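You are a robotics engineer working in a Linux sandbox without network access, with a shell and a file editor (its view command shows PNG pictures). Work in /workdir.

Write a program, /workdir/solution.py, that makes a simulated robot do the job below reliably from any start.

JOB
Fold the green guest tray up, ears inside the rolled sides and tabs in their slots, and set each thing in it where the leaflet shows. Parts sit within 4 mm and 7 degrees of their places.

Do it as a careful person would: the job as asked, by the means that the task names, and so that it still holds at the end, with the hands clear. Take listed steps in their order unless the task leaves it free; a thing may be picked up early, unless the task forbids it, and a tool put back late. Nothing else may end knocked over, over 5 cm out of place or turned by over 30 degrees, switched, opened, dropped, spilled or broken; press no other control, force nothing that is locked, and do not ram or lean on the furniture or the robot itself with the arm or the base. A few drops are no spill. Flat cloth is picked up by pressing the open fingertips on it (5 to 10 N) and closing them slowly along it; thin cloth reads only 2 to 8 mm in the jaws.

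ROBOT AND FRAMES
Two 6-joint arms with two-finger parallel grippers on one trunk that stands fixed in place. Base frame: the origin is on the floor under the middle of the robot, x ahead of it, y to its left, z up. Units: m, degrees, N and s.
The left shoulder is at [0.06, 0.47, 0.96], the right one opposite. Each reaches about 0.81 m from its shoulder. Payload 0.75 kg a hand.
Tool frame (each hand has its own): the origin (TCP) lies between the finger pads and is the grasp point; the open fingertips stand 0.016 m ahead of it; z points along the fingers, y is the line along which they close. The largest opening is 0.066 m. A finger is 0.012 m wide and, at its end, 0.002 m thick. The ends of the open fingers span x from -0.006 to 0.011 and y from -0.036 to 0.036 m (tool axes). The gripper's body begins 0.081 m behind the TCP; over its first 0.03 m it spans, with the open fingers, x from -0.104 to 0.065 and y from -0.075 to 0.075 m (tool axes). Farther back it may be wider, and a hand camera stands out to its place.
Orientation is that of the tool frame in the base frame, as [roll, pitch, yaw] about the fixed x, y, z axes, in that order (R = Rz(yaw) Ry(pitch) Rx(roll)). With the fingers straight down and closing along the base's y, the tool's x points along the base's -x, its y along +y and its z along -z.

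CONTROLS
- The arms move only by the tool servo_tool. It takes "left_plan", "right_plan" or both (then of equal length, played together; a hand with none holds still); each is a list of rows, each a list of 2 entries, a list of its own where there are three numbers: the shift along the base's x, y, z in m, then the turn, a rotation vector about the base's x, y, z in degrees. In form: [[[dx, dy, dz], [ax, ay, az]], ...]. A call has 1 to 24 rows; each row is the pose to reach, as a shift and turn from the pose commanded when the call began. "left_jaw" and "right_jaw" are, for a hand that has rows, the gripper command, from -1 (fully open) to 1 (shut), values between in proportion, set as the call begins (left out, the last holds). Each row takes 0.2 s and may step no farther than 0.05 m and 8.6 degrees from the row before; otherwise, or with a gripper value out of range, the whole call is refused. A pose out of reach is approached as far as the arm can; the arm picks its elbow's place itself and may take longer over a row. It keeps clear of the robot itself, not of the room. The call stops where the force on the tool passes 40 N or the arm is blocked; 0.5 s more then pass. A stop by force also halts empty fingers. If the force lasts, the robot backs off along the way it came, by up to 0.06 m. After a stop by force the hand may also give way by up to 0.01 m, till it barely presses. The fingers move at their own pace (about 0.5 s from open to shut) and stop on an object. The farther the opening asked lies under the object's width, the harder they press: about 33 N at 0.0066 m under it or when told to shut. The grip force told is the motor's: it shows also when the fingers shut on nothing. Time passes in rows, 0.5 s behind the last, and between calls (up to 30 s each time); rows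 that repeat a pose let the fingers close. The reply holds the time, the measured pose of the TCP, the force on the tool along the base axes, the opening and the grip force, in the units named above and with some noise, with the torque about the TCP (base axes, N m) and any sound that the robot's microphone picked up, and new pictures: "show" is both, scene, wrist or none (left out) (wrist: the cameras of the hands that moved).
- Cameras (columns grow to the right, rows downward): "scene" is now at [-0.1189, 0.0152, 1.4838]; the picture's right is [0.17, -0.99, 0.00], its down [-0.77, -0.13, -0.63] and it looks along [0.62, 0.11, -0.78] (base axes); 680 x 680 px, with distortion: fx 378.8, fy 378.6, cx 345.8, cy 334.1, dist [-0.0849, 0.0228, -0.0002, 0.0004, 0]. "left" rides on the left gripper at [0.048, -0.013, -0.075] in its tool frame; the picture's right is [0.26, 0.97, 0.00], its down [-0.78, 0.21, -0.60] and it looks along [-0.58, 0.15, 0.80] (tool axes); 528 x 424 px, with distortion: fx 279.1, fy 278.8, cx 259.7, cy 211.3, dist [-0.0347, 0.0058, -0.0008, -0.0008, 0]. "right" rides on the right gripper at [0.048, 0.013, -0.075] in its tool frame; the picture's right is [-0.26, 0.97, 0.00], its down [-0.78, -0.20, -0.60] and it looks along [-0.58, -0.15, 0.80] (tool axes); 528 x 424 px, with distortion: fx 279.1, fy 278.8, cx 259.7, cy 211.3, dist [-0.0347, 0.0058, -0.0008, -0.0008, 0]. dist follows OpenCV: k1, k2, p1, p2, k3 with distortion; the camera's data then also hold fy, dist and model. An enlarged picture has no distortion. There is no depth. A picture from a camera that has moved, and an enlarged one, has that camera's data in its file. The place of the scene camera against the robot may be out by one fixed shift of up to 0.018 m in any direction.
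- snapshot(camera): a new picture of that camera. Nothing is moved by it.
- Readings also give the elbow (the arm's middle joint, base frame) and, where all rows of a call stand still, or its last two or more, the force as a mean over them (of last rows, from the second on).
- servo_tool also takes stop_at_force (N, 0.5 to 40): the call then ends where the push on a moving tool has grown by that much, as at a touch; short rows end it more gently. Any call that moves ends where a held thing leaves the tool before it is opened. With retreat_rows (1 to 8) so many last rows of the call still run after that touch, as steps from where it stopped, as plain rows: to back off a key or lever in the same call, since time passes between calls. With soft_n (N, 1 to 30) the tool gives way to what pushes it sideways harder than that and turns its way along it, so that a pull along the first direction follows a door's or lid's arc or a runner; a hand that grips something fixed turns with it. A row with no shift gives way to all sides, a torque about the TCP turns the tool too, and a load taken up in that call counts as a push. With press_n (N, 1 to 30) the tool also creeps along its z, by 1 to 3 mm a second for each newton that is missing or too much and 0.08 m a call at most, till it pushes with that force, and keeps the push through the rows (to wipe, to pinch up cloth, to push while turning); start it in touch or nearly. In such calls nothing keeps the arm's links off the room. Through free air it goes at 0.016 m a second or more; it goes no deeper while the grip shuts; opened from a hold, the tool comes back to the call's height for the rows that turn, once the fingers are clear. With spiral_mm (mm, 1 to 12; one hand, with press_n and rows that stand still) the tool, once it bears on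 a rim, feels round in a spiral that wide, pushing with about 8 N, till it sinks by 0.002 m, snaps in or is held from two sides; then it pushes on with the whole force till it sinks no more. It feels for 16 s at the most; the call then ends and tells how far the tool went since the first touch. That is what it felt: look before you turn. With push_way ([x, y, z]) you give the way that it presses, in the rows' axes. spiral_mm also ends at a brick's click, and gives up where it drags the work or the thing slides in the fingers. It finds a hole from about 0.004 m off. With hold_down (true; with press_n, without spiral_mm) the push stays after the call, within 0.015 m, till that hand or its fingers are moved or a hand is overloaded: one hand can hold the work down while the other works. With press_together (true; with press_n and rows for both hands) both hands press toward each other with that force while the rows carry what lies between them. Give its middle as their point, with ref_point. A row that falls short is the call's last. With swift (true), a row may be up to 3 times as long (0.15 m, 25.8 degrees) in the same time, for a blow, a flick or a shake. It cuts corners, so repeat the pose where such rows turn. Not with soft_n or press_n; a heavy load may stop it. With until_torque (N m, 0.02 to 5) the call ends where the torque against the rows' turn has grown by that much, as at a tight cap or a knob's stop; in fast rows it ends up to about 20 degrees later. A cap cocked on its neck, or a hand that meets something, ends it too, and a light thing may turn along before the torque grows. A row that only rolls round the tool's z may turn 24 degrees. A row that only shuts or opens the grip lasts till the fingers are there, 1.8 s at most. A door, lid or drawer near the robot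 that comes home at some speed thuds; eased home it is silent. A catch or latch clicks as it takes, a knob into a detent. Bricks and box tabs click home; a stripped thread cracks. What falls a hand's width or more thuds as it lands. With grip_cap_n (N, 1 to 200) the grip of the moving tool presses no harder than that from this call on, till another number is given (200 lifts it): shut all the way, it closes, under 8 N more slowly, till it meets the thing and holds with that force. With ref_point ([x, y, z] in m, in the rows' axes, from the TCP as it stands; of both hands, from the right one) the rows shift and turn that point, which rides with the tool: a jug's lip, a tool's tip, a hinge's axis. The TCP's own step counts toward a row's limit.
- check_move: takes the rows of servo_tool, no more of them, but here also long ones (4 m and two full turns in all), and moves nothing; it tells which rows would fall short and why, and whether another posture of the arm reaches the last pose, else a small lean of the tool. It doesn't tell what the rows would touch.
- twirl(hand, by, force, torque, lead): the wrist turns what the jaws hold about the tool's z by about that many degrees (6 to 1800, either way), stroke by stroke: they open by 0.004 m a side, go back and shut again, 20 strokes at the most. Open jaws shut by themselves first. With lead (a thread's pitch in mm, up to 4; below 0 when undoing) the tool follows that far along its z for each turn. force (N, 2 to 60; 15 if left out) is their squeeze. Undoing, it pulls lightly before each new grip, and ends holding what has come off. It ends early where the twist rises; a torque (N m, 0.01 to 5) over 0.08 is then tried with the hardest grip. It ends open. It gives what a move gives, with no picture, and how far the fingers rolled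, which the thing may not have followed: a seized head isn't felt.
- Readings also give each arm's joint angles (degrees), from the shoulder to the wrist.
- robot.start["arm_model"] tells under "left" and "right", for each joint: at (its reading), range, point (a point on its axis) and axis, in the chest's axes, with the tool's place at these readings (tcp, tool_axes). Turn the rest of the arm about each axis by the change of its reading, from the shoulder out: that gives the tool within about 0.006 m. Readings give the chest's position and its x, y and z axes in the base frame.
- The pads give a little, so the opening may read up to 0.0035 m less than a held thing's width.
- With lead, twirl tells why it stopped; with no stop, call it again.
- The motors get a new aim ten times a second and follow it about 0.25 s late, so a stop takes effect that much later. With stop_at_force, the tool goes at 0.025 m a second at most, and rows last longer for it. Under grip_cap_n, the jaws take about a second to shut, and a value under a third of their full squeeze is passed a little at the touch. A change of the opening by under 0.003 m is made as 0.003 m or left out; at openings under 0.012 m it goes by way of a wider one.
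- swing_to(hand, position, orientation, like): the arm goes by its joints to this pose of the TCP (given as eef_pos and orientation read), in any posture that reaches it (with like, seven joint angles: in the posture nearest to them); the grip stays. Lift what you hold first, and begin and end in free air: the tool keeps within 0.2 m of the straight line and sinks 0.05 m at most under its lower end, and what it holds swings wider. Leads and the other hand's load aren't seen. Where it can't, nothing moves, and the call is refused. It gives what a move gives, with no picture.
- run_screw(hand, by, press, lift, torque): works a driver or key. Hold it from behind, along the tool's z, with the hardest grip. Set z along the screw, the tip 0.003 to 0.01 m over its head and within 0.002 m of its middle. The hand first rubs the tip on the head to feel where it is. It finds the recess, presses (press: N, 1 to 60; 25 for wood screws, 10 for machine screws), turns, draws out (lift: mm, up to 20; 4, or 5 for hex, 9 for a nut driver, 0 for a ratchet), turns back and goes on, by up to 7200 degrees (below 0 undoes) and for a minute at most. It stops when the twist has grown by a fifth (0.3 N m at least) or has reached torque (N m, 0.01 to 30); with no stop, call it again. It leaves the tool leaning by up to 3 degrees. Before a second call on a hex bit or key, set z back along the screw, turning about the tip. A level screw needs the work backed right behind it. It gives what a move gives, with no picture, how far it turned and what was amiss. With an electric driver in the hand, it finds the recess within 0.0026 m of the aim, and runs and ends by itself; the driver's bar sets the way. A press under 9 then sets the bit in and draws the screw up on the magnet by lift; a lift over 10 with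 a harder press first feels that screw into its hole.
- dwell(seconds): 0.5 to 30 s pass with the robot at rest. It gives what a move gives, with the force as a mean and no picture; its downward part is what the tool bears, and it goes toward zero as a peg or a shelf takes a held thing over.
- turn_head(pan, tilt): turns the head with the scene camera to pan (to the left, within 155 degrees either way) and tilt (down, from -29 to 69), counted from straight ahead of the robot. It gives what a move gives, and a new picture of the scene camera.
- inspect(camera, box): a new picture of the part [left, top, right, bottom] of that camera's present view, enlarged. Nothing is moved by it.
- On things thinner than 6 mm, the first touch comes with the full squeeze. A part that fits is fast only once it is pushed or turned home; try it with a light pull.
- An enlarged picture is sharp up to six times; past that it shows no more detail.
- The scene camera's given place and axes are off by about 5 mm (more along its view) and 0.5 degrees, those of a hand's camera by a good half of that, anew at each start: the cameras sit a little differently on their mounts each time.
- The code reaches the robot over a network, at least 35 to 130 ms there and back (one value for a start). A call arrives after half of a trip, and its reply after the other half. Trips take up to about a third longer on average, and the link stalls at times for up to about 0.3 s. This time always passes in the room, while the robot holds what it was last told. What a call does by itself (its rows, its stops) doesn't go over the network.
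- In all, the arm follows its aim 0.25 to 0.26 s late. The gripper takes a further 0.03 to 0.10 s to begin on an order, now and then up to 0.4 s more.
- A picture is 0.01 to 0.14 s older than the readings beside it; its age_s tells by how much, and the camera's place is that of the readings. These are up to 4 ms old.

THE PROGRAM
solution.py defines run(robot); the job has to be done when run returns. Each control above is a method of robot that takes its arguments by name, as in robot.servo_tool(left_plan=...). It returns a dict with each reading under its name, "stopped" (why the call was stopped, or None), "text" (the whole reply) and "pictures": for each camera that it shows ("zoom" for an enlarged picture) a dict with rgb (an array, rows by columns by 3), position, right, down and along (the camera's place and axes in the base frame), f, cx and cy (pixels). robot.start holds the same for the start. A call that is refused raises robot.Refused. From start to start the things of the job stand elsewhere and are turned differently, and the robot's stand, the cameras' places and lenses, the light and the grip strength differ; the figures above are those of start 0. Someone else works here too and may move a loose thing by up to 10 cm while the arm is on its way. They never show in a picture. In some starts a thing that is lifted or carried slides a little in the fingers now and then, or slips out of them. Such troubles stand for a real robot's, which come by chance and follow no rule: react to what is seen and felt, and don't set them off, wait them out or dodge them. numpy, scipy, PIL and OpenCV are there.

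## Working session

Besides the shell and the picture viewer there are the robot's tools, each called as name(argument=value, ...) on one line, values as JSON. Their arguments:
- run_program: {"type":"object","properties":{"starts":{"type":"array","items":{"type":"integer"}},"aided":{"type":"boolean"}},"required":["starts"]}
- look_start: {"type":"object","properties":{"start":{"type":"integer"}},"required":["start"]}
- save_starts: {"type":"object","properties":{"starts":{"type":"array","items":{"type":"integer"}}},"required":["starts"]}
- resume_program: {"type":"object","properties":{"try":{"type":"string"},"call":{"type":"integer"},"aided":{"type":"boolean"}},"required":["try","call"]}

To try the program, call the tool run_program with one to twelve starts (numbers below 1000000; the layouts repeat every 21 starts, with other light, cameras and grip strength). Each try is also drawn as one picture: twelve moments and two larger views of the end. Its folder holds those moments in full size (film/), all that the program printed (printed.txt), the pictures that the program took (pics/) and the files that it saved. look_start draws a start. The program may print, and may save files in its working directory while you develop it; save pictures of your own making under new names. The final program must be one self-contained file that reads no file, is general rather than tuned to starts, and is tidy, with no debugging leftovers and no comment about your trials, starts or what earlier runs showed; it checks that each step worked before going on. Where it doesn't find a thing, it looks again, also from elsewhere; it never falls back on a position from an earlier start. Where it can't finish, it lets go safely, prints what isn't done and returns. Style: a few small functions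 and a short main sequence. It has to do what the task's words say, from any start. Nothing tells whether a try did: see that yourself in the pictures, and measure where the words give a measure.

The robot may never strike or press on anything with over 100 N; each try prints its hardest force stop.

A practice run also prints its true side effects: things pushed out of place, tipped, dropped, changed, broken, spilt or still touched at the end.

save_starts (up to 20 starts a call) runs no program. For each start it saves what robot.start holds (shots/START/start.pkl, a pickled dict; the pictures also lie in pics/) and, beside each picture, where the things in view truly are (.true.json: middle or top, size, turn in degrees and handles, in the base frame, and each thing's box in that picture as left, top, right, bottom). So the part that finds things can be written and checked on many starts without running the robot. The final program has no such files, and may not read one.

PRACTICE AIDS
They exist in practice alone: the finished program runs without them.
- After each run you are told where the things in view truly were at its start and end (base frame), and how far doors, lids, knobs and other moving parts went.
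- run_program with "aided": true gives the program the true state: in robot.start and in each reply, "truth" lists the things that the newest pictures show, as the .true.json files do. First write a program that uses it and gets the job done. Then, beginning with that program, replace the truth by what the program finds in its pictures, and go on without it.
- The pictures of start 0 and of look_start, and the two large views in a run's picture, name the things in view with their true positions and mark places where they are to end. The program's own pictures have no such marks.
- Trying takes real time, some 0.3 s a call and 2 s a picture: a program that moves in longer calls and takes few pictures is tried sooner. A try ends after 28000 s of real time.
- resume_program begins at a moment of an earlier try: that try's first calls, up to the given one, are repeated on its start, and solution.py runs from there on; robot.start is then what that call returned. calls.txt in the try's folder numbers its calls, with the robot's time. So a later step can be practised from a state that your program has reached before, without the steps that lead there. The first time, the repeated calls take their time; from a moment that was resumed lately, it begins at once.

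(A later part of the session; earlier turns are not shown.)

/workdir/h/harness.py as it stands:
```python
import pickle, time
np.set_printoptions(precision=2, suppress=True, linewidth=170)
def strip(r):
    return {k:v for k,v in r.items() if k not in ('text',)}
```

```bash
cd /workdir && ls && ls src h dev && wc -l src/*.py && cat build.sh && cat src/00_head.py src/10_arm.py
```

```text
__pycache__
build.sh
cal.pkl
dev
h
hm.sh
layouts.pkl
mk.sh
off.py
pics
pre.py
rel.pkl
runs
sel.py
shots
solution.py
src
start0
summ.py
t1.py
t10.py
t11.py
t12.py
t13.py
t14.py
t15.py
t16.py
t17.py
t18.py
t19.py
t2.py
t20.py
t21.py
t22.py
t23.py
t24.py
t25.py
t26.py
t3.py
t4.py
t5.py
t6.py
t7.py
t8.py
t9.py
x15.pkl
dev:
e1.py
e10.py
e11.py
e12.py
e13.py
e14.py
e15.py
e16.py
e17.py
e18.py
e19.py
e2.py
e20.py
e21.py
e22.py
e23.py
e24.py
e25.py
e3.py
e4.py
e5.py
e6.py
e7.py
e8.py
e9.py
fold.py
kin.py
lib.py
mont.py
plot.py
vis.py

h:
collect.py
harness.py

src:
00_head.py
10_arm.py
20_view.py
30_tray.py
40_calib.py
50_things.py
55_room.py
60_plan.py
65_bench.py
70_fold.py
75_steps.py
80_carry.py
  113 src/00_head.py
  250 src/10_arm.py
  127 src/20_view.py
  150 src/30_tray.py
   68 src/40_calib.py
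  103 src/50_things.py
   38 src/55_room.py
   75 src/60_plan.py
   69 src/65_bench.py
  137 src/70_fold.py
   87 src/75_steps.py
   41 src/80_carry.py
 1258 total
#!/bin/bash
# build.sh [dev script]: all of src (without the main part if a dev script is given)
cd /workdir
if [ -z "$1" ]; then cat src/*.py > solution.py; else cat src/*.py h/harness.py h/$1.py > solution.py; fi
python3 -m py_compile solution.py
"""Fold the green guest tray and set the five things in it.

Lengths are in mm, angles in degrees, forces in N. The axes are those of the base frame,
with z counted from the table top. Poses are 4 x 4 matrices. A hand's pose is that of the
point between its fingertips.
"""
from copy import copy
from dataclasses import dataclass, field, replace
from itertools import combinations, product

import cv2
import numpy as np
from scipy import ndimage
from scipy.optimize import least_squares
from scipy.spatial import cKDTree

TABLE_HEIGHT = 740.0
X, Y, Z = np.eye(3)
ZERO = np.zeros(3)


class Setback(Exception):
    """A step did not go as planned; look again and retry."""


class GiveUp(Exception):
    """The job cannot be finished."""


# ---------------------------------------------------------------- geometry

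def cos(angle):
    return np.cos(np.radians(angle))


def sin(angle):
    return np.sin(np.radians(angle))


def wrap(angle, period=360):
    return (angle + period / 2) % period - period / 2


def unit(vectors):
    return vectors / (np.linalg.norm(vectors, axis=-1, keepdims=True) + 1e-12)


def turn(axis, angle=1.0):
    """Rotation matrix for the rotation vector axis * angle."""
    return cv2.Rodrigues(np.radians(np.asarray(axis, float) * angle))[0]


def rotation_vector(rotation):
    return np.degrees(cv2.Rodrigues(np.ascontiguousarray(rotation))[0].ravel())


def frame(origin=ZERO, axes=np.eye(3)):
    pose = np.eye(4)
    pose[:3, :3], pose[:3, 3] = axes, origin
    return pose


def flat_pose(x, y, yaw, z=0.0):
    return frame([x, y, z], turn(Z, yaw))


def mirror(face, side):
    return np.diag([face, side, 1.0, 1.0])


def pointing(lean, toward, azimuth):
    """Axes of a hand that points down, its body leaning to one azimuth and its camera on another."""
    return turn(turn(Z, toward) @ Y, lean) @ turn(Z, azimuth + 180) @ turn(Y, 180)


def yaw_of(pose):
    return np.degrees(np.arctan2(pose[1, 0], pose[0, 0]))


def nudge(change):
    """Pose for a shift and a rotation vector, given as six numbers."""
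    return frame(change[:3], turn(change[3:]))


def swing(point, axis, angle):
    """Pose that turns space about a line."""
    rotation = turn(axis, angle)
    return frame(point - rotation @ point, rotation)


def inverse(pose):
    return frame(-pose[:3, :3].T @ pose[:3, 3], pose[:3, :3].T)


def apply(pose, points):
    return np.asarray(points) @ pose[:3, :3].T + pose[:3, 3]


def difference(start, end):
    """Shift and rotation vector that lead from one pose to another."""
    return end[:3, 3] - start[:3, 3], rotation_vector(end[:3, :3] @ start[:3, :3].T)


def apart(start, end):
    """Distance and angle between two poses."""
    return np.linalg.norm(difference(start, end), axis=1)


def blend(start, end, part):
    shift, rotation = difference(start, end)
    return frame(start[:3, 3] + part * shift, turn(rotation, part) @ start[:3, :3])


# ---------------------------------------------------------------- the arms

SHOULDER = np.array([60.0, 470.0, 960.0 - TABLE_HEIGHT])
UPPER_ARM, FOREARM, WRIST_TO_TIP, TCP_TO_TIP = 305.9, 300.0, 215.7, 16.0
TOOL_IN_WRIST = np.array([[0.0, 0, 1], [0, 1, 0], [-1, 0, 0]])
WIDEST, CLEAR_HEIGHT = 66.0, 125.0
STIFFNESS = np.array([43, 265, 227, 10, 37, 10.4]) * np.pi / 180   # N m per degree
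FRICTION = np.array([0.14, 0.107, 0.40, 0.18, 0.18, 0.12])         # degrees that a joint lags
LINK_MOMENTS = np.array([3.95, 2.6, 0.07])                         # N m, with the link level


def chain(side, joints):
    """Joint axes, a point on each, link directions and the hand's pose."""
    upper = turn(Z, joints[0]) @ turn(Y, joints[1])
    fore = upper @ turn(Y, joints[2] - 90)
    rolled = fore @ turn(X, joints[3])
    hand = rolled @ turn(Y, joints[4])
    shoulder = SHOULDER * [1, side, 1]
    elbow = shoulder + UPPER_ARM * upper[:, 2]
    wrist = elbow + FOREARM * fore[:, 0]
    axes = np.array([Z, upper[:, 1], upper[:, 1], fore[:, 0], rolled[:, 1], hand[:, 0]])
    points = np.array([shoulder, shoulder, elbow, wrist, wrist, wrist])
    links = np.array([upper[:, 2], fore[:, 0], hand[:, 0]])
    pose = frame(wrist + WRIST_TO_TIP * hand[:, 0], hand @ turn(X, joints[5]) @ TOOL_IN_WRIST)
    return axes, points, links, pose


def forward(side, joints):
    return chain(side, joints)[3]


def shoulder_to_wrist(side, pose):
    return pose[:3, 3] - WRIST_TO_TIP * pose[:3, 2] - SHOULDER * [1, side, 1]


def solve(side, pose):
    """Joint angles for a pose, with the elbow up and the wrist bent forward."""
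    way = shoulder_to_wrist(side, pose)
    span = min(np.linalg.norm(way), UPPER_ARM + FOREARM - 0.1)
    pan = np.degrees(np.arctan2(way[1], way[0]))
    rise = np.arctan2(way[2], np.hypot(way[0], way[1]))
    rise += np.arccos((UPPER_ARM**2 + span**2 - FOREARM**2) / (2 * UPPER_ARM * span))
    lean = 90 - np.degrees(rise)
    elbow = np.degrees(np.arccos((span**2 - UPPER_ARM**2 - FOREARM**2) / (2 * UPPER_ARM * FOREARM)))
    m = (turn(Z, pan) @ turn(Y, lean + elbow - 90)).T @ pose[:3, :3] @ TOOL_IN_WRIST.T
    wrist = np.arctan2([m[1, 0], np.hypot(m[0, 1], m[0, 2]), m[0, 1]], [-m[2, 0], m[0, 0], m[0, 2]])
    return np.r_[pan, lean, elbow, np.degrees(wrist)]


def sag(side, joints):
    """How far the arm's weight bends each joint."""
    axes, _, links, _ = chain(side, joints)
    carried = np.array([[1, 1, 1], [1, 1, 1], [0, 1, 1], [0, 0, 1], [0, 0, 1], [0, 0, 1]])
    return (axes @ np.cross(links, -Z).T * carried) @ LINK_MOMENTS / STIFFNESS


def wind_up(side, joints, force):
    """How far past its place each joint has to be aimed for the fingertips to exert a force."""
    axes, points, _, pose = chain(side, joints)
    return (axes * np.cross(pose[:3, 3] - points, force)).sum(1) / 1000 / STIFFNESS


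@dataclass
class Step:
    """A pose to move to, the opening to have on the way and the force to exert there."""
    pose: np.ndarray
    jaws: float
    force: np.ndarray = field(default_factory=ZERO.copy)
    pace: float = 20.0          # mm for each row
    exact: bool = False         # work off the hand's error there
    holding: bool = False       # something is carried and must not leave the fingers

    def moved(self, pose):
        """The step as seen from a frame in which its own has this pose, mirrored or not."""
        mirror = np.diag([1, np.sign(np.linalg.det(pose)), 1, 1])
        return replace(self, pose=pose @ self.pose @ mirror, force=pose[:3, :3] @ self.force)


class Hand:
    """One arm, with a model of its soft joints and of the errors of its readings."""

    def __init__(self, name, side, reply):
        self.name, self.side = name, side
        self.offsets, self.foot_error, self.mount_error = np.zeros(6), np.eye(4), np.eye(4)
        self.extra_lag, self.drive = np.zeros(6), np.zeros(6)
        self.read(reply)
        self.resync()
        self.aim, self.force = self.joints, ZERO

    def read(self, reply):
        roll, pitch, yaw = reply[self.name + "_orientation"]
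        tcp = frame(np.array(reply[self.name + "_eef_pos"]) * 1000 - TABLE_HEIGHT * Z,
                    turn(Z, yaw) @ turn(Y, pitch) @ turn(X, roll))
        self.reading = solve(self.side, tcp @ frame(TCP_TO_TIP * Z))
        self.opening = reply[self.name + "_opening"] * 1000

    @property
    def joints(self):
        return self.reading + self.offsets

    @property
    def pose(self):
        return self.pose_at(self.joints)

    def pose_at(self, joints):
        return self.foot_error @ forward(self.side, joints)

    def joints_for(self, pose):
        return solve(self.side, inverse(self.foot_error) @ pose)

    def camera(self, reading, stated):
        """True pose of the hand's camera, from the pose that the robot states for it."""
        mount = inverse(forward(self.side, reading)) @ stated
        return self.pose_at(reading + self.offsets) @ mount @ self.mount_error

    def resync(self):
        """Take over the robot's command after it has reset it to the measured pose."""
        self.command = self.tcp(self.reading - sag(self.side, self.joints))

    def learn(self):
        """Put half of an error down to friction and half to the command not being where it was thought."""
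        extra = self.extra_lag + self.drive * (self.aim - self.joints) / 2
        self.extra_lag = np.clip(extra, -0.12, 0.12)
        shift, rotation = difference(self.tcp(self.aim - self.offsets), self.tcp(self.reading))
        self.command = frame(self.command[:3, 3] + shift / 2, turn(rotation, 0.5) @ self.command[:3, :3])

    def tcp(self, reading):
        return forward(self.side, reading) @ frame(-TCP_TO_TIP * Z)

    def targets(self, steps):
        """One pair of joint angles and force for each row on the way through the steps."""
        pose, force, targets = self.pose_at(self.aim), self.force, []
        for step in steps:
            distance, angle = apart(pose, step.pose)
            count = int(np.ceil(max(distance / step.pace, angle / 5,
                                    np.linalg.norm(step.force - force) / 4, 1)))
            for part in np.arange(1, count + 1) / count:
                targets.append((self.joints_for(blend(pose, step.pose, part)),
                                force + part * (step.force - force)))
            pose, force = step.pose, step.force
        return targets

    def rows(self, targets, moving):
        """Rows for servo_tool, with sag, friction and the wanted force allowed for."""
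        start, rows, self.drive = self.command, [], np.zeros(6)
        before = self.joints + wind_up(self.side, self.joints, self.force)
        for self.aim, self.force in targets:
            wanted = self.aim + wind_up(self.side, self.aim, self.force)
            self.drive, before = np.clip(self.drive + (wanted - before) / 0.06, -1, 1) * moving, wanted
            bend = sag(self.side, self.aim)
            lag = FRICTION + self.extra_lag + [0, 0.66 * abs(bend[1]), 0, 0, 0, 0]
            tcp = self.tcp(wanted - self.offsets - bend + self.drive * lag)
            excess = max(apart(self.command, tcp) / [48, 8.3])
            self.command = tcp if excess < 1 else blend(self.command, tcp, 1 / excess)
            shift, rotation = difference(start, self.command)
            rows.append([list(shift / 1000), list(rotation)])
        return rows


class Rig:
    """The robot: two hands, of which one moves at a time, and the cameras."""

    def __init__(self, robot):
        self.robot = robot
        self.hands = [Hand("left", 1, robot.start), Hand("right", -1, robot.start)]
        self.scene_error = np.eye(4)
        self.scene_picture = robot.start["pictures"]["scene"]

    def other(self, hand):
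        return self.hands[hand is self.hands[0]]

    def call(self, control, **arguments):
        reply = getattr(self.robot, control)(**arguments)
        for hand in self.hands:
            if hand.name + "_eef_pos" in reply:
                hand.read(reply)
        return reply

    def play(self, hand, targets, step):
        """Move a hand through the targets while the other one keeps its pose and its push."""
        idle = self.other(hand)
        while targets:
            batch, targets = targets[:24], targets[24:]
            plans = {hand.name + "_plan": hand.rows(batch, True),
                     idle.name + "_plan": idle.rows([(idle.aim, idle.force)] * len(batch), False),
                     hand.name + "_jaw": float(np.clip(1 - 2 * step.jaws / WIDEST, -1, 1))}
            stopped = self.call("servo_tool", **plans)["stopped"]
            if not stopped:
                continue
            hand.resync()
            idle.resync()
            if step.holding or "held thing" not in stopped:
                hand.aim, hand.force = hand.joints, ZERO
                raise Setback(stopped)
            done = np.argmin([apart(hand.pose, hand.pose_at(aim))[0] for aim, _ in batch])
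            targets = batch[min(done + 1, len(batch) - 1):] + targets

    def settle(self, hand, step):
        """Work off what is left of a hand's error in free air."""
        for _ in range(4):
            distance, angle = apart(hand.pose, step.pose)
            if distance < 0.6 and angle < 0.4:
                return
            hand.learn()
            self.play(hand, [(hand.aim, hand.force)] * 2, step)

    def follow(self, hand, steps):
        """Move a hand through steps, in as few calls as they allow."""
        pending = []
        for step, following in zip(steps, steps[1:] + [None]):
            pending.append(step)
            if step.exact or not following or following.jaws != step.jaws:
                self.play(hand, hand.targets(pending + [step]), step)
                pending = []
            if step.exact:
                self.settle(hand, step)

    def travel(self, hand, step):
        """Swing a hand by its joints to a step, high over the table on the way."""
        start, goal = hand.pose_at(hand.aim), step.pose.copy()
        start[2, 3], goal[2, 3] = max(start[2, 3], CLEAR_HEIGHT), max(goal[2, 3], CLEAR_HEIGHT)
        first, last = hand.joints_for(start), hand.joints_for(goal)
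        route = [hand.pose_at(joints) for joints in np.linspace(first, last, int(np.abs(last - first).max() // 10) + 2)]
        for pose, height in zip(route, np.linspace(start[2, 3], goal[2, 3], len(route))):
            pose[2, 3] = max(pose[2, 3], height)
        self.follow(hand, [replace(step, pose=pose, pace=30, exact=False) for pose in route] + [step])

    def park(self, hand):
        pose = frame([330, 450 * hand.side, 190], pointing(0, 0, 180 - 30 * hand.side))
        if apart(hand.pose, pose)[0] > 20:
            self.travel(hand, Step(pose, WIDEST))

    def hand_view(self, hand):
        view = View(self.robot.snapshot(camera=hand.name)["pictures"][hand.name])
        view.pose = hand.camera(hand.reading, view.stated)
        return view

    def turn_head(self, pan, tilt):
        self.scene_picture = self.call("turn_head", pan=pan, tilt=tilt)["pictures"]["scene"]
        return View(self.scene_picture, self.scene_error)

    def zoom(self, point, size):
        """Enlarged view of the scene camera, so many mm across at a point."""
        whole = View(self.scene_picture, self.scene_error)
        half = whole.focal[0] * size / 2 / ((point - whole.eye) @ whole.pose[:3, 2])
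        middle = np.clip(whole.project(point), half, np.array(whole.rgb.shape[1::-1]) - 1 - half)
        reply = self.robot.inspect(camera="scene", box=[int(edge) for edge in np.r_[middle - half, middle + half]])
        return View(reply["pictures"]["zoom"], self.scene_error)
```

```bash
cd /workdir && cat src/20_view.py src/30_tray.py src/40_calib.py
```

```text
# ---------------------------------------------------------------- pictures

class View:
    """A picture without distortion, and the pose of the camera that took it."""

    def __init__(self, picture, error=np.eye(4)):
        self.focal = np.array([picture["f"], picture.get("fy") or picture["f"]])
        self.centre = np.array([picture["cx"], picture["cy"]])
        self.rgb = np.asarray(picture["rgb"])
        if picture.get("dist") is not None:
            lens = np.vstack([np.column_stack([np.diag(self.focal), self.centre]), Z])
            self.rgb = cv2.undistort(self.rgb, lens, np.array(picture["dist"], float))
        self.rgb = self.rgb.astype(np.float32)
        axes = np.column_stack([picture[name] for name in ("right", "down", "along")])
        self.stated = frame(np.array(picture["position"]) * 1000 - TABLE_HEIGHT * Z, axes)
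        self.pose = error @ self.stated

    @property
    def eye(self):
        return self.pose[:3, 3]

    def project(self, points):
        local = (points - self.eye) @ self.pose[:3, :3]
        return self.centre + self.focal * local[..., :2] / np.maximum(local[..., 2:], 5)

    def rays(self, pixels):
        slopes = (pixels - self.centre) / self.focal
        return slopes @ self.pose[:3, :2].T + self.pose[:3, 2]

    def on_level(self, pixels, height=0.0):
        """Where the rays through these pixels meet a level plane."""
        rays = self.rays(pixels)
        return self.eye + rays * (height - self.eye[2]) / np.minimum(rays[..., 2:], -1e-3)

    def sample(self, image, pixels):
        return ndimage.map_coordinates(image, [pixels[..., 1], pixels[..., 0]], order=1, mode="nearest")

    def contains(self, pixels, border=4):
        return ((pixels > border) & (pixels < np.array(self.rgb.shape[1::-1]) - 1 - border)).all(-1)

    def paint(self, polygons):
        """Mask of the pixels covered by polygons in space."""
        mask = np.zeros(self.rgb.shape[:2], np.uint8)
        for polygon in polygons:
            corners = np.clip(self.project(polygon), -3e4, 3e4)
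            cv2.fillPoly(mask, [np.round(corners * 16).astype(np.int32)], 1, shift=4)
        return mask > 0


def opened(mask, width):
    return cv2.morphologyEx(mask.astype(np.uint8), cv2.MORPH_OPEN, np.ones((width, width), np.uint8)) > 0


def grown(mask, width):
    return cv2.dilate(mask.astype(np.uint8), np.ones((2 * width + 1,) * 2, np.uint8)) > 0


def blobs(mask, smallest):
    """Masks of the connected parts of a mask, the largest first."""
    _, labels, stats, _ = cv2.connectedComponentsWithStats(mask.astype(np.uint8), connectivity=4)
    areas = stats[1:, cv2.CC_STAT_AREA]
    return [labels == index + 1 for index in np.argsort(-areas) if areas[index] >= smallest]


def pixels_of(mask):
    return np.argwhere(mask)[:, ::-1].astype(float)


def borders(view, strength, inside):
    """Points where an image falls off steeply beside a mask, with the outward normals there."""
    smooth = cv2.GaussianBlur(strength, (0, 0), 0.9)
    fall = -np.dstack(np.gradient(smooth)[::-1])
    steep = np.linalg.norm(fall, axis=2)
    candidates = grown(inside, 3) & (steep > 2) & (steep > 0.12 * smooth)
    points, normals = pixels_of(candidates), unit(fall[candidates])
    before, here, after = (view.sample(steep, points + k * normals) for k in (-1, 0, 1))
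    points += normals * (0.5 * (before - after) / np.minimum(before - 2 * here + after, -1e-6))[:, None]
    within = view.sample(smooth, points - 2.5 * normals)
    beyond = np.minimum(*(view.sample(smooth, points + k * normals) for k in (1.5, 3)))
    good = (here >= before) & (here > after) & (beyond < 0.5 * within) & view.contains(points)
    good &= view.sample(inside.astype(np.float32), points - 2.5 * normals) > 0.5
    return points[good], normals[good]


def match(view, seen, outline, gate):
    """Pair border points with the nearest like-facing points of an outline in space."""
    (pixels, normals), (points, tangents, outwards) = seen, outline
    drawn = view.project(points)
    along = unit(view.project(points + tangents) - drawn)
    across = along[:, ::-1] * [1, -1]
    across *= np.sign(((view.project(points + outwards) - drawn) * across).sum(1))[:, None]
    spacing = 2 * view.focal[0] / np.linalg.norm(points - view.eye, axis=1).min()
    weight = 2 * gate + 2 * spacing
    distance, nearest = cKDTree(np.c_[drawn, weight * across]).query(np.c_[pixels, weight * normals])
    miss = ((drawn[nearest] - pixels) * across[nearest]).sum(1)
    good = (distance < 1.3 * gate + spacing) & (np.abs(miss) < gate)
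    return good, nearest, across[nearest]


def fit(model, sights, prior, spread, gates, start=None):
    """Adjust numbers so that outlines meet the borders seen.

    model(numbers) gives a pair of camera pose and thing's pose for each sight, which is a view,
    its border points and the thing's outline. Returns the numbers and each sight's share of
    border points that were met.
    """
    def misses(numbers, pairs, gate):
        errors = [(numbers - prior) / spread]
        for (view, _, _), (camera, thing), (points, pixels, across) in zip(sights, model(numbers), pairs):
            view.pose = camera
            miss = ((view.project(apply(thing, points)) - pixels) * across).sum(1) / (0.3 * gate)
            errors.append(np.sign(miss) * np.sqrt(np.log1p(miss**2) * 40 / (len(miss) + 100)))
        return np.concatenate(errors)

    numbers, shares = np.array(prior if start is None else start, float), []
    for gate in gates:
        pairs, shares = [], []
        for (view, seen, outline), (camera, thing) in zip(sights, model(numbers)):
            view.pose = inverse(thing) @ camera
            good, nearest, across = match(view, seen, outline, gate)
            pairs.append((outline[0][nearest[good]], seen[0][good], across[good]))
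            shares.append(good.sum() / max(len(good), 1))
        numbers = least_squares(misses, numbers, x_scale=spread, max_nfev=6, args=(pairs, gate)).x
    misses(numbers, pairs, gates[-1])
    return numbers, np.array(shares)


# ---------------------------------------------------------------- the tray

CARD = 1.6
HALF_WIDTH, HALF_LENGTH, WALL = 56.0, 105.9, 42.1
EAR_CREASE, END_FLAP = 103.5, 87.1
FRONT, BACK, LEFT, RIGHT = -1, 1, 1, -1


@dataclass
class Panel:
    """A panel as it lies in the flat blank, and the crease that joins it to its parent."""
    parent: object
    pivot: tuple
    axis: np.ndarray
    corners: np.ndarray


def blank_panels():
    def flat(corners, face=1, side=1):
        return np.array([[x * face, y * side, CARD / 2] for x, y in corners])

    def strip(near, far, near_half, far_half, side):
        return flat([(-near_half, near), (near_half, near), (far_half, far), (-far_half, far)], side=side)

    panels = {"base": Panel(None, (0, 0), Z, strip(-105.9, 105.9, 56, 56, 1))}
    for face in (FRONT, BACK):
        corners = flat([(56, -103.5), (98.2, -103.5), (98.2, 103.5), (56, 103.5)], face)
        panels["wall", face] = Panel("base", (56 * face, 0), -face * Y, corners)
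    for face, side in product((FRONT, BACK), (LEFT, RIGHT)):
        corners = flat([(58, 103.5), (96.5, 103.5), (94.4, 130), (81.1, 155.2), (62, 155.2)], face, side)
        panels["ear", face, side] = Panel(("wall", face), (0, EAR_CREASE * side), side * X, corners)
    for side in (LEFT, RIGHT):
        panels["outer", side] = Panel("base", (0, 105.9 * side), side * X, strip(105.9, 147.9, 56.4, 56.4, side))
        panels["top", side] = Panel(("outer", side), (0, 147.9 * side), side * X, strip(147.9, 152.6, 55.4, 55.4, side))
        panels["inner", side] = Panel(("top", side), (0, 152.6 * side), side * X,
                                      strip(152.6, 193, 53.4, 50.7, side))
    return panels


PANELS = blank_panels()
SLOTS = [np.array([[x * face, y * side, CARD] for x, y in ((17.6, 99.3), (41.3, 99.3), (41.3, 102.8), (17.6, 102.8))])
         for face, side in product((FRONT, BACK), (LEFT, RIGHT))]


def rim(corners, spacing=3.0):
    """Points along a polygon's edges, with the edges' directions and the way out of the polygon."""
    points, tangents, outwards = [], [], []
    for start, end in zip(corners, np.roll(corners, -1, 0)):
        count = int(np.linalg.norm(end - start) / spacing) + 1
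        tangent, away = unit(end - start), start - corners.mean(0)
        points.append(start + np.outer((np.arange(count) + 0.5) / count, end - start))
        tangents.append([tangent] * count)
        outwards.append([unit(away - tangent * (away @ tangent))] * count)
    return np.vstack(points), np.vstack(tangents), np.vstack(outwards)


def joined(outlines):
    return tuple(np.vstack(part) for part in zip(*outlines))


RIMS = {name: rim(panel.corners) for name, panel in PANELS.items()}
SLOT_RIMS = joined((points, tangents, -outwards) for points, tangents, outwards in map(rim, SLOTS))


@dataclass
class Tray:
    """The tray's pose (x to the back, y to the left) and the angle of each crease."""
    pose: np.ndarray
    angles: dict = field(default_factory=lambda: dict.fromkeys(PANELS, 0.0))

    def placed(self, name):
        """Pose that takes a panel from the flat blank to its place in the tray's frame."""
        panel = PANELS[name]
        if panel.parent is None:
            return np.eye(4)
        return self.placed(panel.parent) @ swing(np.r_[panel.pivot, CARD / 2], panel.axis, self.angles[name])

    def polygons(self):
        return [apply(self.pose @ self.placed(name), panel.corners) for name, panel in PANELS.items()]

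    def outline(self, view):
        """The edges that bound the tray in a view, in the tray's frame."""
        eye, outlines, polygons = apply(inverse(self.pose), view.eye), [], []
        for name, (points, tangents, outwards) in RIMS.items():
            pose = self.placed(name)
            facing = np.sign(apply(inverse(pose), eye)[2] - CARD / 2)
            polygons.append(apply(pose, PANELS[name].corners))
            outlines.append((apply(pose, points + facing * CARD / 2 * Z),
                             tangents @ pose[:3, :3].T, outwards @ pose[:3, :3].T))
        points, tangents, outwards = joined(outlines)
        free = ~np.any([in_line(eye, polygon, points + 3 * outwards) for polygon in polygons], 0)
        return joined([SLOT_RIMS, (points[free], tangents[free], outwards[free])])


def in_line(eye, polygon, points):
    """Which points lie before or behind a convex polygon, as seen from the eye."""
    sides = np.cross(polygon - eye, np.roll(polygon, -1, 0) - eye)
    return ((points - eye) @ sides.T * np.sign(sides[0] @ (polygon[2] - eye)) > 0).all(1)


def green(view):
    red, grn, blue = cv2.split(cv2.GaussianBlur(view.rgb, (0, 0), 0.8))
    return (grn - red > 0.16 * grn + 3) & (grn > 1.05 * blue)


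def gripper(view):
    """Mask of the dark parts of the robot."""
    smooth = cv2.GaussianBlur(view.rgb, (0, 0), 0.8)
    return opened((smooth.max(2) < 105) & (np.ptp(smooth, axis=2) < 0.3 * smooth.max(2) + 4) & ~green(view), 5)


def card_mask(view, tray, slack):
    """The green in a view that belongs to the tray and not to the leaflet."""
    expected = grown(view.paint(tray.polygons()), slack)
    mask = np.zeros_like(expected)
    for blob in blobs(green(view), 60):
        if expected[blob].mean() > 0.5:
            mask |= blob
    return mask


def card_sight(view, tray, slack):
    points, normals = borders(view, view.rgb[..., 1] - view.rgb[..., 0], card_mask(view, tray, slack))
    clear = view.sample(grown(gripper(view), 3).astype(np.float32), points) < 0.5
    return view, (points[clear], normals[clear]), tray.outline(view)


def spread_on_table(view, mask):
    """Middle, direction of the short axis and area of a mask that is laid on the table."""
    points = view.on_level(pixels_of(mask))
    weights = ((points - view.eye) @ view.pose[:3, 2])**3 / (view.eye[2] * view.focal.prod())
    middle = np.average(points, 0, weights)
    short = np.linalg.eigh(np.cov(points[:, :2].T, aweights=weights))[1][:, 0]
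    return middle, wrap(np.degrees(np.arctan2(short[1], short[0])), 180), weights.sum()


def roughly_place(view, tray):
    """Shift and turn the tray onto the largest green patch that lies on the table."""
    patches = [spread_on_table(view, blob) for blob in blobs(grown(opened(green(view), 3), 1), 800)[:12]]
    patches = [patch for patch in patches if patch[0][0] < 620 and patch[2] > 15000]
    if not patches:
        raise Setback("the tray is not in view")
    middle, direction, _ = max(patches, key=lambda patch: patch[2])
    tray.pose = flat_pose(*middle[:2], direction)
    for _ in range(2):
        drawn, drawn_direction, _ = spread_on_table(view, view.paint(tray.polygons()))
        x, y, _ = tray.pose[:3, 3] + middle - drawn
        tray.pose = flat_pose(x, y, yaw_of(tray.pose) + wrap(direction - drawn_direction, 180))


# ---------------------------------------------------------------- calibration

SCENE_SPREAD = [10, 10, 10, 0.6, 0.6, 0.6]
HAND_SPREAD = [2, 1, 1, 4, 2.5, 2.5,        # joints
               5, 3, 2, 0.4, 0.4, 0.1,      # foot of the arm
               3, 3, 3, 0.4, 0.4, 0.4]      # mount of the camera
VIEWPOINTS = [(-90, 120, 120, 5, 90, 180), (-130, 40, 120, 20, 90, 170), (-110, 60, 120, 35, 110, 150),
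              (-120, 150, 110, 15, 20, 200), (-40, 190, 150, 10, 180, 135), (-60, 170, 110, 20, 90, 90),
              (30, 260, 130, 0, 90, 90), (-20, 130, 120, 30, 130, 45)]


def finger_outline():
    """The edges of the open fingertips that the hand's camera sees."""
    near, far = np.array([7.8, 33.75, 0.7]), np.array([-2.3, 33.2, 0.7])
    edges = ((near - 0.5 * Y, far, Z - Y), (near, near + [3.9, 9.6, -20], X + Z / 2), (far, far + [-7, 1.9, -20], -Y))
    parts = np.linspace(0.1, 0.9, 8)[:, None]
    outline = joined((start + parts * (end - start), [unit(end - start)] * 8, [unit(outward)] * 8)
                     for start, end, outward in edges)
    return joined([outline, [part * [1, -1, 1] for part in outline]])


def finger_sight(views):
    """What stays dark in all views of a hand is its fingers."""
    darkness = np.clip(150 - np.percentile([view.rgb.max(2) for view in views], 85, axis=0), 0, 100)
    view = copy(views[0])
    return view, borders(view, darkness.astype(np.float32), darkness > 60), finger_outline()


def photograph_blank(rig, tray, hand):
    """Readings and views of one hand from several places over the blank."""
    shots = []
    for x, y, z, lean, toward, azimuth in VIEWPOINTS:
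        step = Step(frame([x, y, z], pointing(lean, toward, azimuth)), WIDEST)
        pose = step.moved(tray.pose @ mirror(1, hand.side)).pose
        while np.linalg.norm(shoulder_to_wrist(hand.side, pose)) > 585:
            pose[:2, 3] -= 10 * unit(shoulder_to_wrist(hand.side, pose)[:2])
        rig.travel(hand, Step(pose, WIDEST, exact=len(shots) % 3 == 0))
        shots.append((rig.hand_view(hand), hand.reading))
    rig.park(hand)
    return shots


def calibrate(rig, tray, scene, shots):
    """Find the errors of the joints and cameras from pictures of the flat blank."""
    def model(numbers):
        cameras, fingers = [scene.stated @ nudge(numbers[3:9])], []
        for hand, (offsets, foot, mount) in zip(rig.hands, numbers[9:].reshape(2, 3, 6)):
            shoulder = frame(SHOULDER * [1, hand.side, 1])
            hand.offsets, hand.mount_error = offsets, nudge(mount)
            hand.foot_error = shoulder @ nudge(foot) @ inverse(shoulder)
            cameras += [hand.camera(reading, view.stated) for view, reading in shots[hand]]
            fingers.append((cameras[-1], hand.pose_at(shots[hand][-1][1] + offsets)))
        return [(camera, flat_pose(*numbers[:3])) for camera in cameras] + fingers

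    views = [scene] + [view for hand in rig.hands for view, _ in shots[hand]]
    fingers = [finger_sight([view for view, _ in shots[hand]]) for hand in rig.hands]
    prior, spread = np.r_[tray.pose[:2, 3], yaw_of(tray.pose), np.zeros(42)], np.r_[30, 30, 5, SCENE_SPREAD, HAND_SPREAD * 2]
    numbers = prior
    for slack, extra, gates in ((25, [], (60, 40, 28, 18, 12)), (6, fingers, (12, 12, 7, 4, 2.5, 2, 2))):
        sights = [card_sight(view, tray, slack) for view in views] + extra
        numbers, shares = fit(model, sights, prior, spread, gates, numbers)
        tray.pose = flat_pose(*numbers[:3])
    rig.scene_error = scene.pose @ inverse(scene.stated)
    for hand in rig.hands:
        hand.aim = hand.joints
    return np.median(shares) > 0.7 and shares[0] > 0.7
```

```bash
cd /workdir && cat src/50_things.py src/55_room.py src/60_plan.py src/65_bench.py
```

```text
# ---------------------------------------------------------------- the things for the tray

COMPASS = np.array([[cos(angle), sin(angle)] for angle in range(0, 360, 10)])
CAP_WIDTH, TIN_LABEL, GOLD = 20.0, 37.0, (30, 58, 0.33)


@dataclass(eq=False)
class Thing:
    """A thing to put in: its size, its look and the place that the leaflet gives it in the tray."""
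    name: str
    size: tuple                 # length, width, height
    hues: tuple                 # lowest and highest hue and least saturation; None for the tin
    place: tuple
    pose: np.ndarray = None     # middle of its foot, x along its length

    @property
    def round(self):
        return self.size[0] == self.size[1]

    @property
    def bottle(self):
        return self.size[2] > WALL

    def parts(self):
        """Points that span each convex part of what is looked for, in the thing's frame."""
        def drum(width, *heights):
            return np.vstack([np.c_[width / 2 * COMPASS, [height] * len(COMPASS)] for height in heights])

        length, width, height = self.size
        if self.bottle:
            return [np.vstack([drum(width, 1, 50), drum(CAP_WIDTH, 56)]), drum(CAP_WIDTH, 56, height)]
        if self.round:
            return [drum(TIN_LABEL, height)]
        return [np.array(list(product((-length / 2, length / 2), (-width / 2, width / 2), (0, height))))]


def leaflet_things():
    return [Thing("lip balm tin", (43, 43, 20), None, (26, -55)),
            Thing("hand lotion", (31, 31, 72), (15, 40, 0.45), (28, 0)),
            Thing("mouthwash", (31, 31, 72), (185, 220, 0.25), (28, 55)),
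            Thing("cotton pad box", (50, 42, 24), (-45, 6, 0.09), (-26, -42)),
            Thing("guest soap", (54, 38, 22), (39, 72, 0.3), (-26, 42))]


def coloured(view, lowest, highest, saturation):
    """Mask of a range of hues, with the light's own colour taken out."""
    smooth = cv2.GaussianBlur(view.rgb, (0, 0), 0.8)
    neutral = smooth[np.ptp(smooth, axis=2) < 0.25 * smooth.max(2) + 1]
    white = np.median(neutral[neutral.sum(1) >= np.percentile(neutral.sum(1), 60)], 0)
    hue, colourful, value = cv2.split(cv2.cvtColor(smooth / white, cv2.COLOR_RGB2HSV))
    return opened(((hue - lowest) % 360 < highest - lowest) & (colourful > saturation) & (value > 0.15), 2)


def silhouette(view, thing, pose):
    parts = [apply(pose, part) for part in thing.parts()]
    return view.paint([part[cv2.convexHull(np.float32(view.project(part)), returnPoints=False).ravel()] for part in parts])


def align(view, thing, signs, pose, reach):
    """Shift a pose till the outline parts the thing's colour (+1) from the rest (-1); and how well it does."""
    middle = apply(pose, thing.parts()[0].mean(0))
    per_mm = view.focal[0] / ((middle - view.eye) @ view.pose[:3, 2])
    half, far = int(55 * per_mm), int(reach * per_mm) + 1
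    column, row = np.round(view.project(middle)).astype(int)

    def cut(image, half):
        shift = np.float32([[1, 0, half - column], [0, 1, half - row]])
        return cv2.warpAffine(image.astype(np.float32), shift, (2 * half + 1,) * 2, flags=cv2.INTER_NEAREST)

    shape = cut(silhouette(view, thing, pose), half)
    rim_weights = cv2.GaussianBlur(shape, (0, 0), 1.2 * per_mm) - cv2.GaussianBlur(shape, (0, 0), 2 * per_mm)
    plain = rim_weights * (cut(signs, half) != 0)
    scores = cv2.matchTemplate(cut(signs, half + far), plain, cv2.TM_CCORR)
    scores /= max(np.abs(plain).sum(), 0.6 * np.abs(rim_weights).sum(), 1)
    peaks = ndimage.label(scores >= scores.max() - 0.05)[0]
    peak = peaks == peaks.flat[scores.argmax()]
    shift = np.average(pixels_of(peak), 0, scores[peak] - scores.max() + 0.051) - far
    return scores.max(), frame(view.on_level(view.project(middle) + shift, middle[2]) - middle) @ pose


def spot(view, thing, blind, middle, spread):
    """A thing's pose if it shows plainly within a spread round a point, else None."""
    per_mm = view.focal[0] / ((middle - view.eye) @ view.pose[:3, 2])
    if thing.hues:
        own = coloured(view, *thing.hues)
    else:
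        light = cv2.GaussianBlur(view.rgb.min(2), (0, 0), 0.7)
        own = opened(light > cv2.GaussianBlur(light, (0, 0), 2.5 * per_mm) * 1.02, 2)
    whole = own | coloured(view, *GOLD) if thing.bottle else own
    signs, found = (2 * whole - 1) * ~blind, [(0.4, None)]
    for blob in blobs(own & ~blind, (250 if thing.hues else 100) * per_mm**2):
        x, y, _ = view.on_level(pixels_of(blob).mean(0), thing.parts()[0][:, 2].mean())
        if any(abs([x, y] - middle[:2]) > spread) or np.ptp(pixels_of(blob), axis=0).max() > 130 * per_mm:
            continue
        best = 0, flat_pose(x, y, 0)
        for reach, turns in ((22, range(0, 180, 8)), (8, range(-6, 7, 2)), (2, np.arange(-2, 2.1, 0.5))):
            poses = [best[1] @ flat_pose(0, 0, yaw) for yaw in ([0] if thing.round else turns)]
            best = max((align(view, thing, signs, pose, reach) for pose in poses), key=lambda result: result[0])
        found.append(best)
    spot.scores = sorted([round(float(f[0]), 2) for f in found[1:]] + [0, 0])[::-1]
    return max(found, key=lambda result: result[0])[1]


# ---------------------------------------------------------------- the surroundings

def on_grid(view, image, xs, ys, height):
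    """An image as it lies on a level plane, with a row for each x."""
    return view.sample(image.astype(np.float32), view.project(np.dstack(np.meshgrid(xs, ys, height, indexing="ij"))))


def table_edge(view, middle):
    """The x at which the table's bright top ends in front."""
    xs, ys = middle[0] - np.arange(30, 280, 0.5), middle[1] + np.arange(-200, 200, 4)
    light = on_grid(view, view.rgb.mean(2), xs, ys, 0)
    bare = on_grid(view, grown(green(view), 3), xs, ys, 0) == 0
    fall = np.percentile((1 - light[8:] / (light[:-8] + 1)) * bare[8:] * bare[:-8], 60, axis=1)
    if fall.max() < 0.12:
        raise Setback("the table's edge does not show")
    first = np.argmax(fall > 0.12)
    peak = slice(max(first - 4, 0), first + 14)
    return np.average(xs[4:-4][peak], weights=np.maximum(fall[peak] - 0.08, 0)) + 1


def board_edge(view, middle, edge):
    """The y at which the wooden board of the next workplace begins."""
    ys = middle[1] + np.arange(150, 600, 1.0)
    wood = on_grid(view, coloured(view, 25, 48, 0.22), edge + np.arange(20, 240, 2.0), ys, 0).mean(0) > 0.7
    return ys[np.argmax(wood)] if wood.any() else ys[-1]


def leaflet_pose(view, tray):
    """Middle of the leaflet's foot, from its first and its last drawing, which are dark green."""
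    drawings = coloured(view, 95, 180, 0.25) & ~grown(view.paint(tray.polygons()), 3)
    middles = sorted(((pixels.min(0) + pixels.max(0)) / 2 for pixels in map(pixels_of, blobs(drawings, 1200))), key=sum)
    if len(middles) < 2:
        raise Setback("the leaflet does not show")
    first, last = view.on_level(middles[0], 218), view.on_level(middles[-1], 43)
    way = first - last
    return flat_pose(*last[:2], np.degrees(np.arctan2(way[1], way[0])) - 83.1) @ frame([-14, 121, 0])


# ---------------------------------------------------------------- room for the hands

@dataclass
class Box:
    """Something to keep clear of: a box in a frame of its own, widened all round by a radius."""
    low: tuple
    high: tuple
    pose: np.ndarray = field(default_factory=frame)
    radius: float = 0.0

    def distance(self, points):
        local = apply(inverse(self.pose), points)
        x, y, z = np.maximum(self.low - local, local - self.high).T
        aside = np.hypot(np.maximum(x, 0), np.maximum(y, 0)) + np.minimum(np.maximum(x, y), 0) - self.radius
        return (np.hypot(np.maximum(aside, 0), np.maximum(z, 0)) + np.minimum(np.maximum(aside, z), 0)).min()


def hull(near, far, depths, spacing):
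    """Points on a solid that has a rectangle (x, y, x, y) at each of two depths."""
    near, far = np.r_[near, depths[0]], np.r_[far, depths[1]]
    size = np.r_[np.maximum(near[2:4] - near[:2], far[2:4] - far[:2]), abs(depths[1] - depths[0])]
    grid = np.array(list(product(*(np.linspace(0, 1, int(length / spacing) + 2) for length in size))))
    grid = grid[(grid % 1 == 0).any(1)]
    sections = near + grid[:, 2:] * (far - near)
    return np.c_[sections[:, :2] + grid[:, :2] * (sections[:, 2:4] - sections[:, :2]), sections[:, 4]]


FINGER = np.vstack([hull((-3, 0, 8, 2), (-28, 6, 28, 26), (0, -66), 7),
                    hull((-22, 7, 22, 27), (-22, 7, 22, 27), (-66, -86), 12)])
BODY = np.vstack([hull(section, section, depths, spacing) for section, depths, spacing in (
    ((-22, -76, 26, 76), (-86, -114), 10), ((26, -25, 65, 25), (-82, -106), 10), ((-122, -24, -66, 24), (-108, -156), 14),
    ((-66, -20, -20, 20), (-128, -148), 14), ((-44, -30, 26, 30), (-114, -246), 20))])
JOINT_LOW, JOINT_HIGH = np.array([-150, -20, 0, -160, 8, -162]), np.array([150, 79, 170, 160, 122, 162])
ENOUGH = 8.0


def hand_points(step):
    finger = FINGER + step.jaws / 2 * Y
    return apply(step.pose, np.vstack([BODY, finger, finger * [1, -1, 1]]))


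class OtherHand:
    """The hand that stands still, as something to keep clear of."""

    def __init__(self, step):
        self.points = cKDTree(hand_points(step))

    def distance(self, points):
        return min(self.points.query(points, distance_upper_bound=30)[0].min(), 30) - 7


def margin(side, steps, obstacles, touchable):
    """The least room, in mm or degrees, to the arm's limits and the obstacles; fingers may meet the touchable."""
    least = ENOUGH
    for step in steps:
        joints = solve(side, step.pose)
        least = min(least, 602 - np.linalg.norm(shoulder_to_wrist(side, step.pose)),
                    *(joints - JOINT_LOW), *(JOINT_HIGH - joints))
    if least < 0:
        return least
    points = np.array([hand_points(step) for step in steps])
    whole, body = points.reshape(-1, 3), points[:, :len(BODY)].reshape(-1, 3)
    return min([least] + [box.distance(whole) for box in obstacles] + [box.distance(body) for box in touchable])


def roomiest(options, room):
    """The first option that leaves enough room, or else the one that leaves the most; and that room."""
    best = None, -np.inf
    for option in options:
        best = max(best, (option, room(option)), key=lambda result: result[1])
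        if best[1] >= ENOUGH:
            break
    return best


# ---------------------------------------------------------------- the workplace

@dataclass
class Bench:
    """What is known of the workplace."""
    rig: Rig
    tray: Tray
    things: list
    edge: float                 # x of the table's front edge
    board: float                # y at which the next workplace begins
    leaflet: np.ndarray

    def fixtures(self):
        leaning = frame(axes=turn(Y, 21))
        return [Box((-400, -700, -200), (175, 700, 90)), Box((0, -210, 0), (5, 210, 320), self.leaflet @ leaning),
                Box((0, 55, 0), (5, 600, 340), frame([self.edge + 270, self.board, 0]) @ leaning),
                Box((self.edge + 8, self.board, -50), (self.edge + 400, self.board + 700, 10)),
                Box((self.edge + 90, self.board + 6, 0), (self.edge + 300, self.board + 700, 47)),
                Box((self.edge + 40, self.board + 18, 0), (self.edge + 400, self.board + 700, 35)),
                Box((self.edge + 395, -900, -50), (self.edge + 600, 900, 900))]

    def obstacles(self, but=None):
        return self.fixtures() + [box for thing in self.things if thing is not but for box in boxes_of(thing, thing.pose)]

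    def table(self):
        return Box((self.edge, -900, -50), (900, 900, 0))

    def panels(self, padding):
        return [Box(panel.corners.min(0) - padding * Z, panel.corners.max(0) + padding * Z, self.tray.pose @ self.tray.placed(name))
                for name, panel in PANELS.items()]

    def by_nearness(self):
        """Both hands, the one on the tray's side first."""
        return sorted(self.rig.hands, key=lambda hand: -hand.side * self.tray.pose[1, 3])

    def hand(self, side):
        return self.rig.hands[side == RIGHT]

    def approach(self, hand, options):
        """Choose a move that has room, go to its first pose and check on the tray from there."""
        other = self.rig.other(hand)
        obstacles = self.obstacles() + [OtherHand(Step(other.pose_at(other.aim), other.opening))]
        touchable = self.panels(4) + [self.table()]
        steps, room = roomiest(options, lambda steps: margin(hand.side, moved(steps, self.tray.pose), obstacles, touchable))
        if room < 0:
            raise Setback("there is no room for the hand")
        self.rig.travel(hand, steps[0].moved(self.tray.pose))
        self.check_tray(hand)
        return steps

    def make(self, hand, options):
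        """Make one of the moves, which are given in the tray's frame; returns its last step."""
        steps = self.approach(hand, options)
        self.go(hand, steps)
        return steps[-1]

    def go(self, hand, steps):
        self.rig.follow(hand, moved(steps, self.tray.pose))


def boxes_of(thing, pose):
    length, width, height = thing.size
    if thing.bottle:
        return [Box((0, 0, 0), (0, 0, 56), pose, width / 2), Box((0, 0, 0), (0, 0, height), pose, CAP_WIDTH / 2)]
    if thing.round:
        return [Box((0, 0, 0), (0, 0, height), pose, width / 2)]
    return [Box((-length / 2, -width / 2, 0), (length / 2, width / 2, height), pose)]
```

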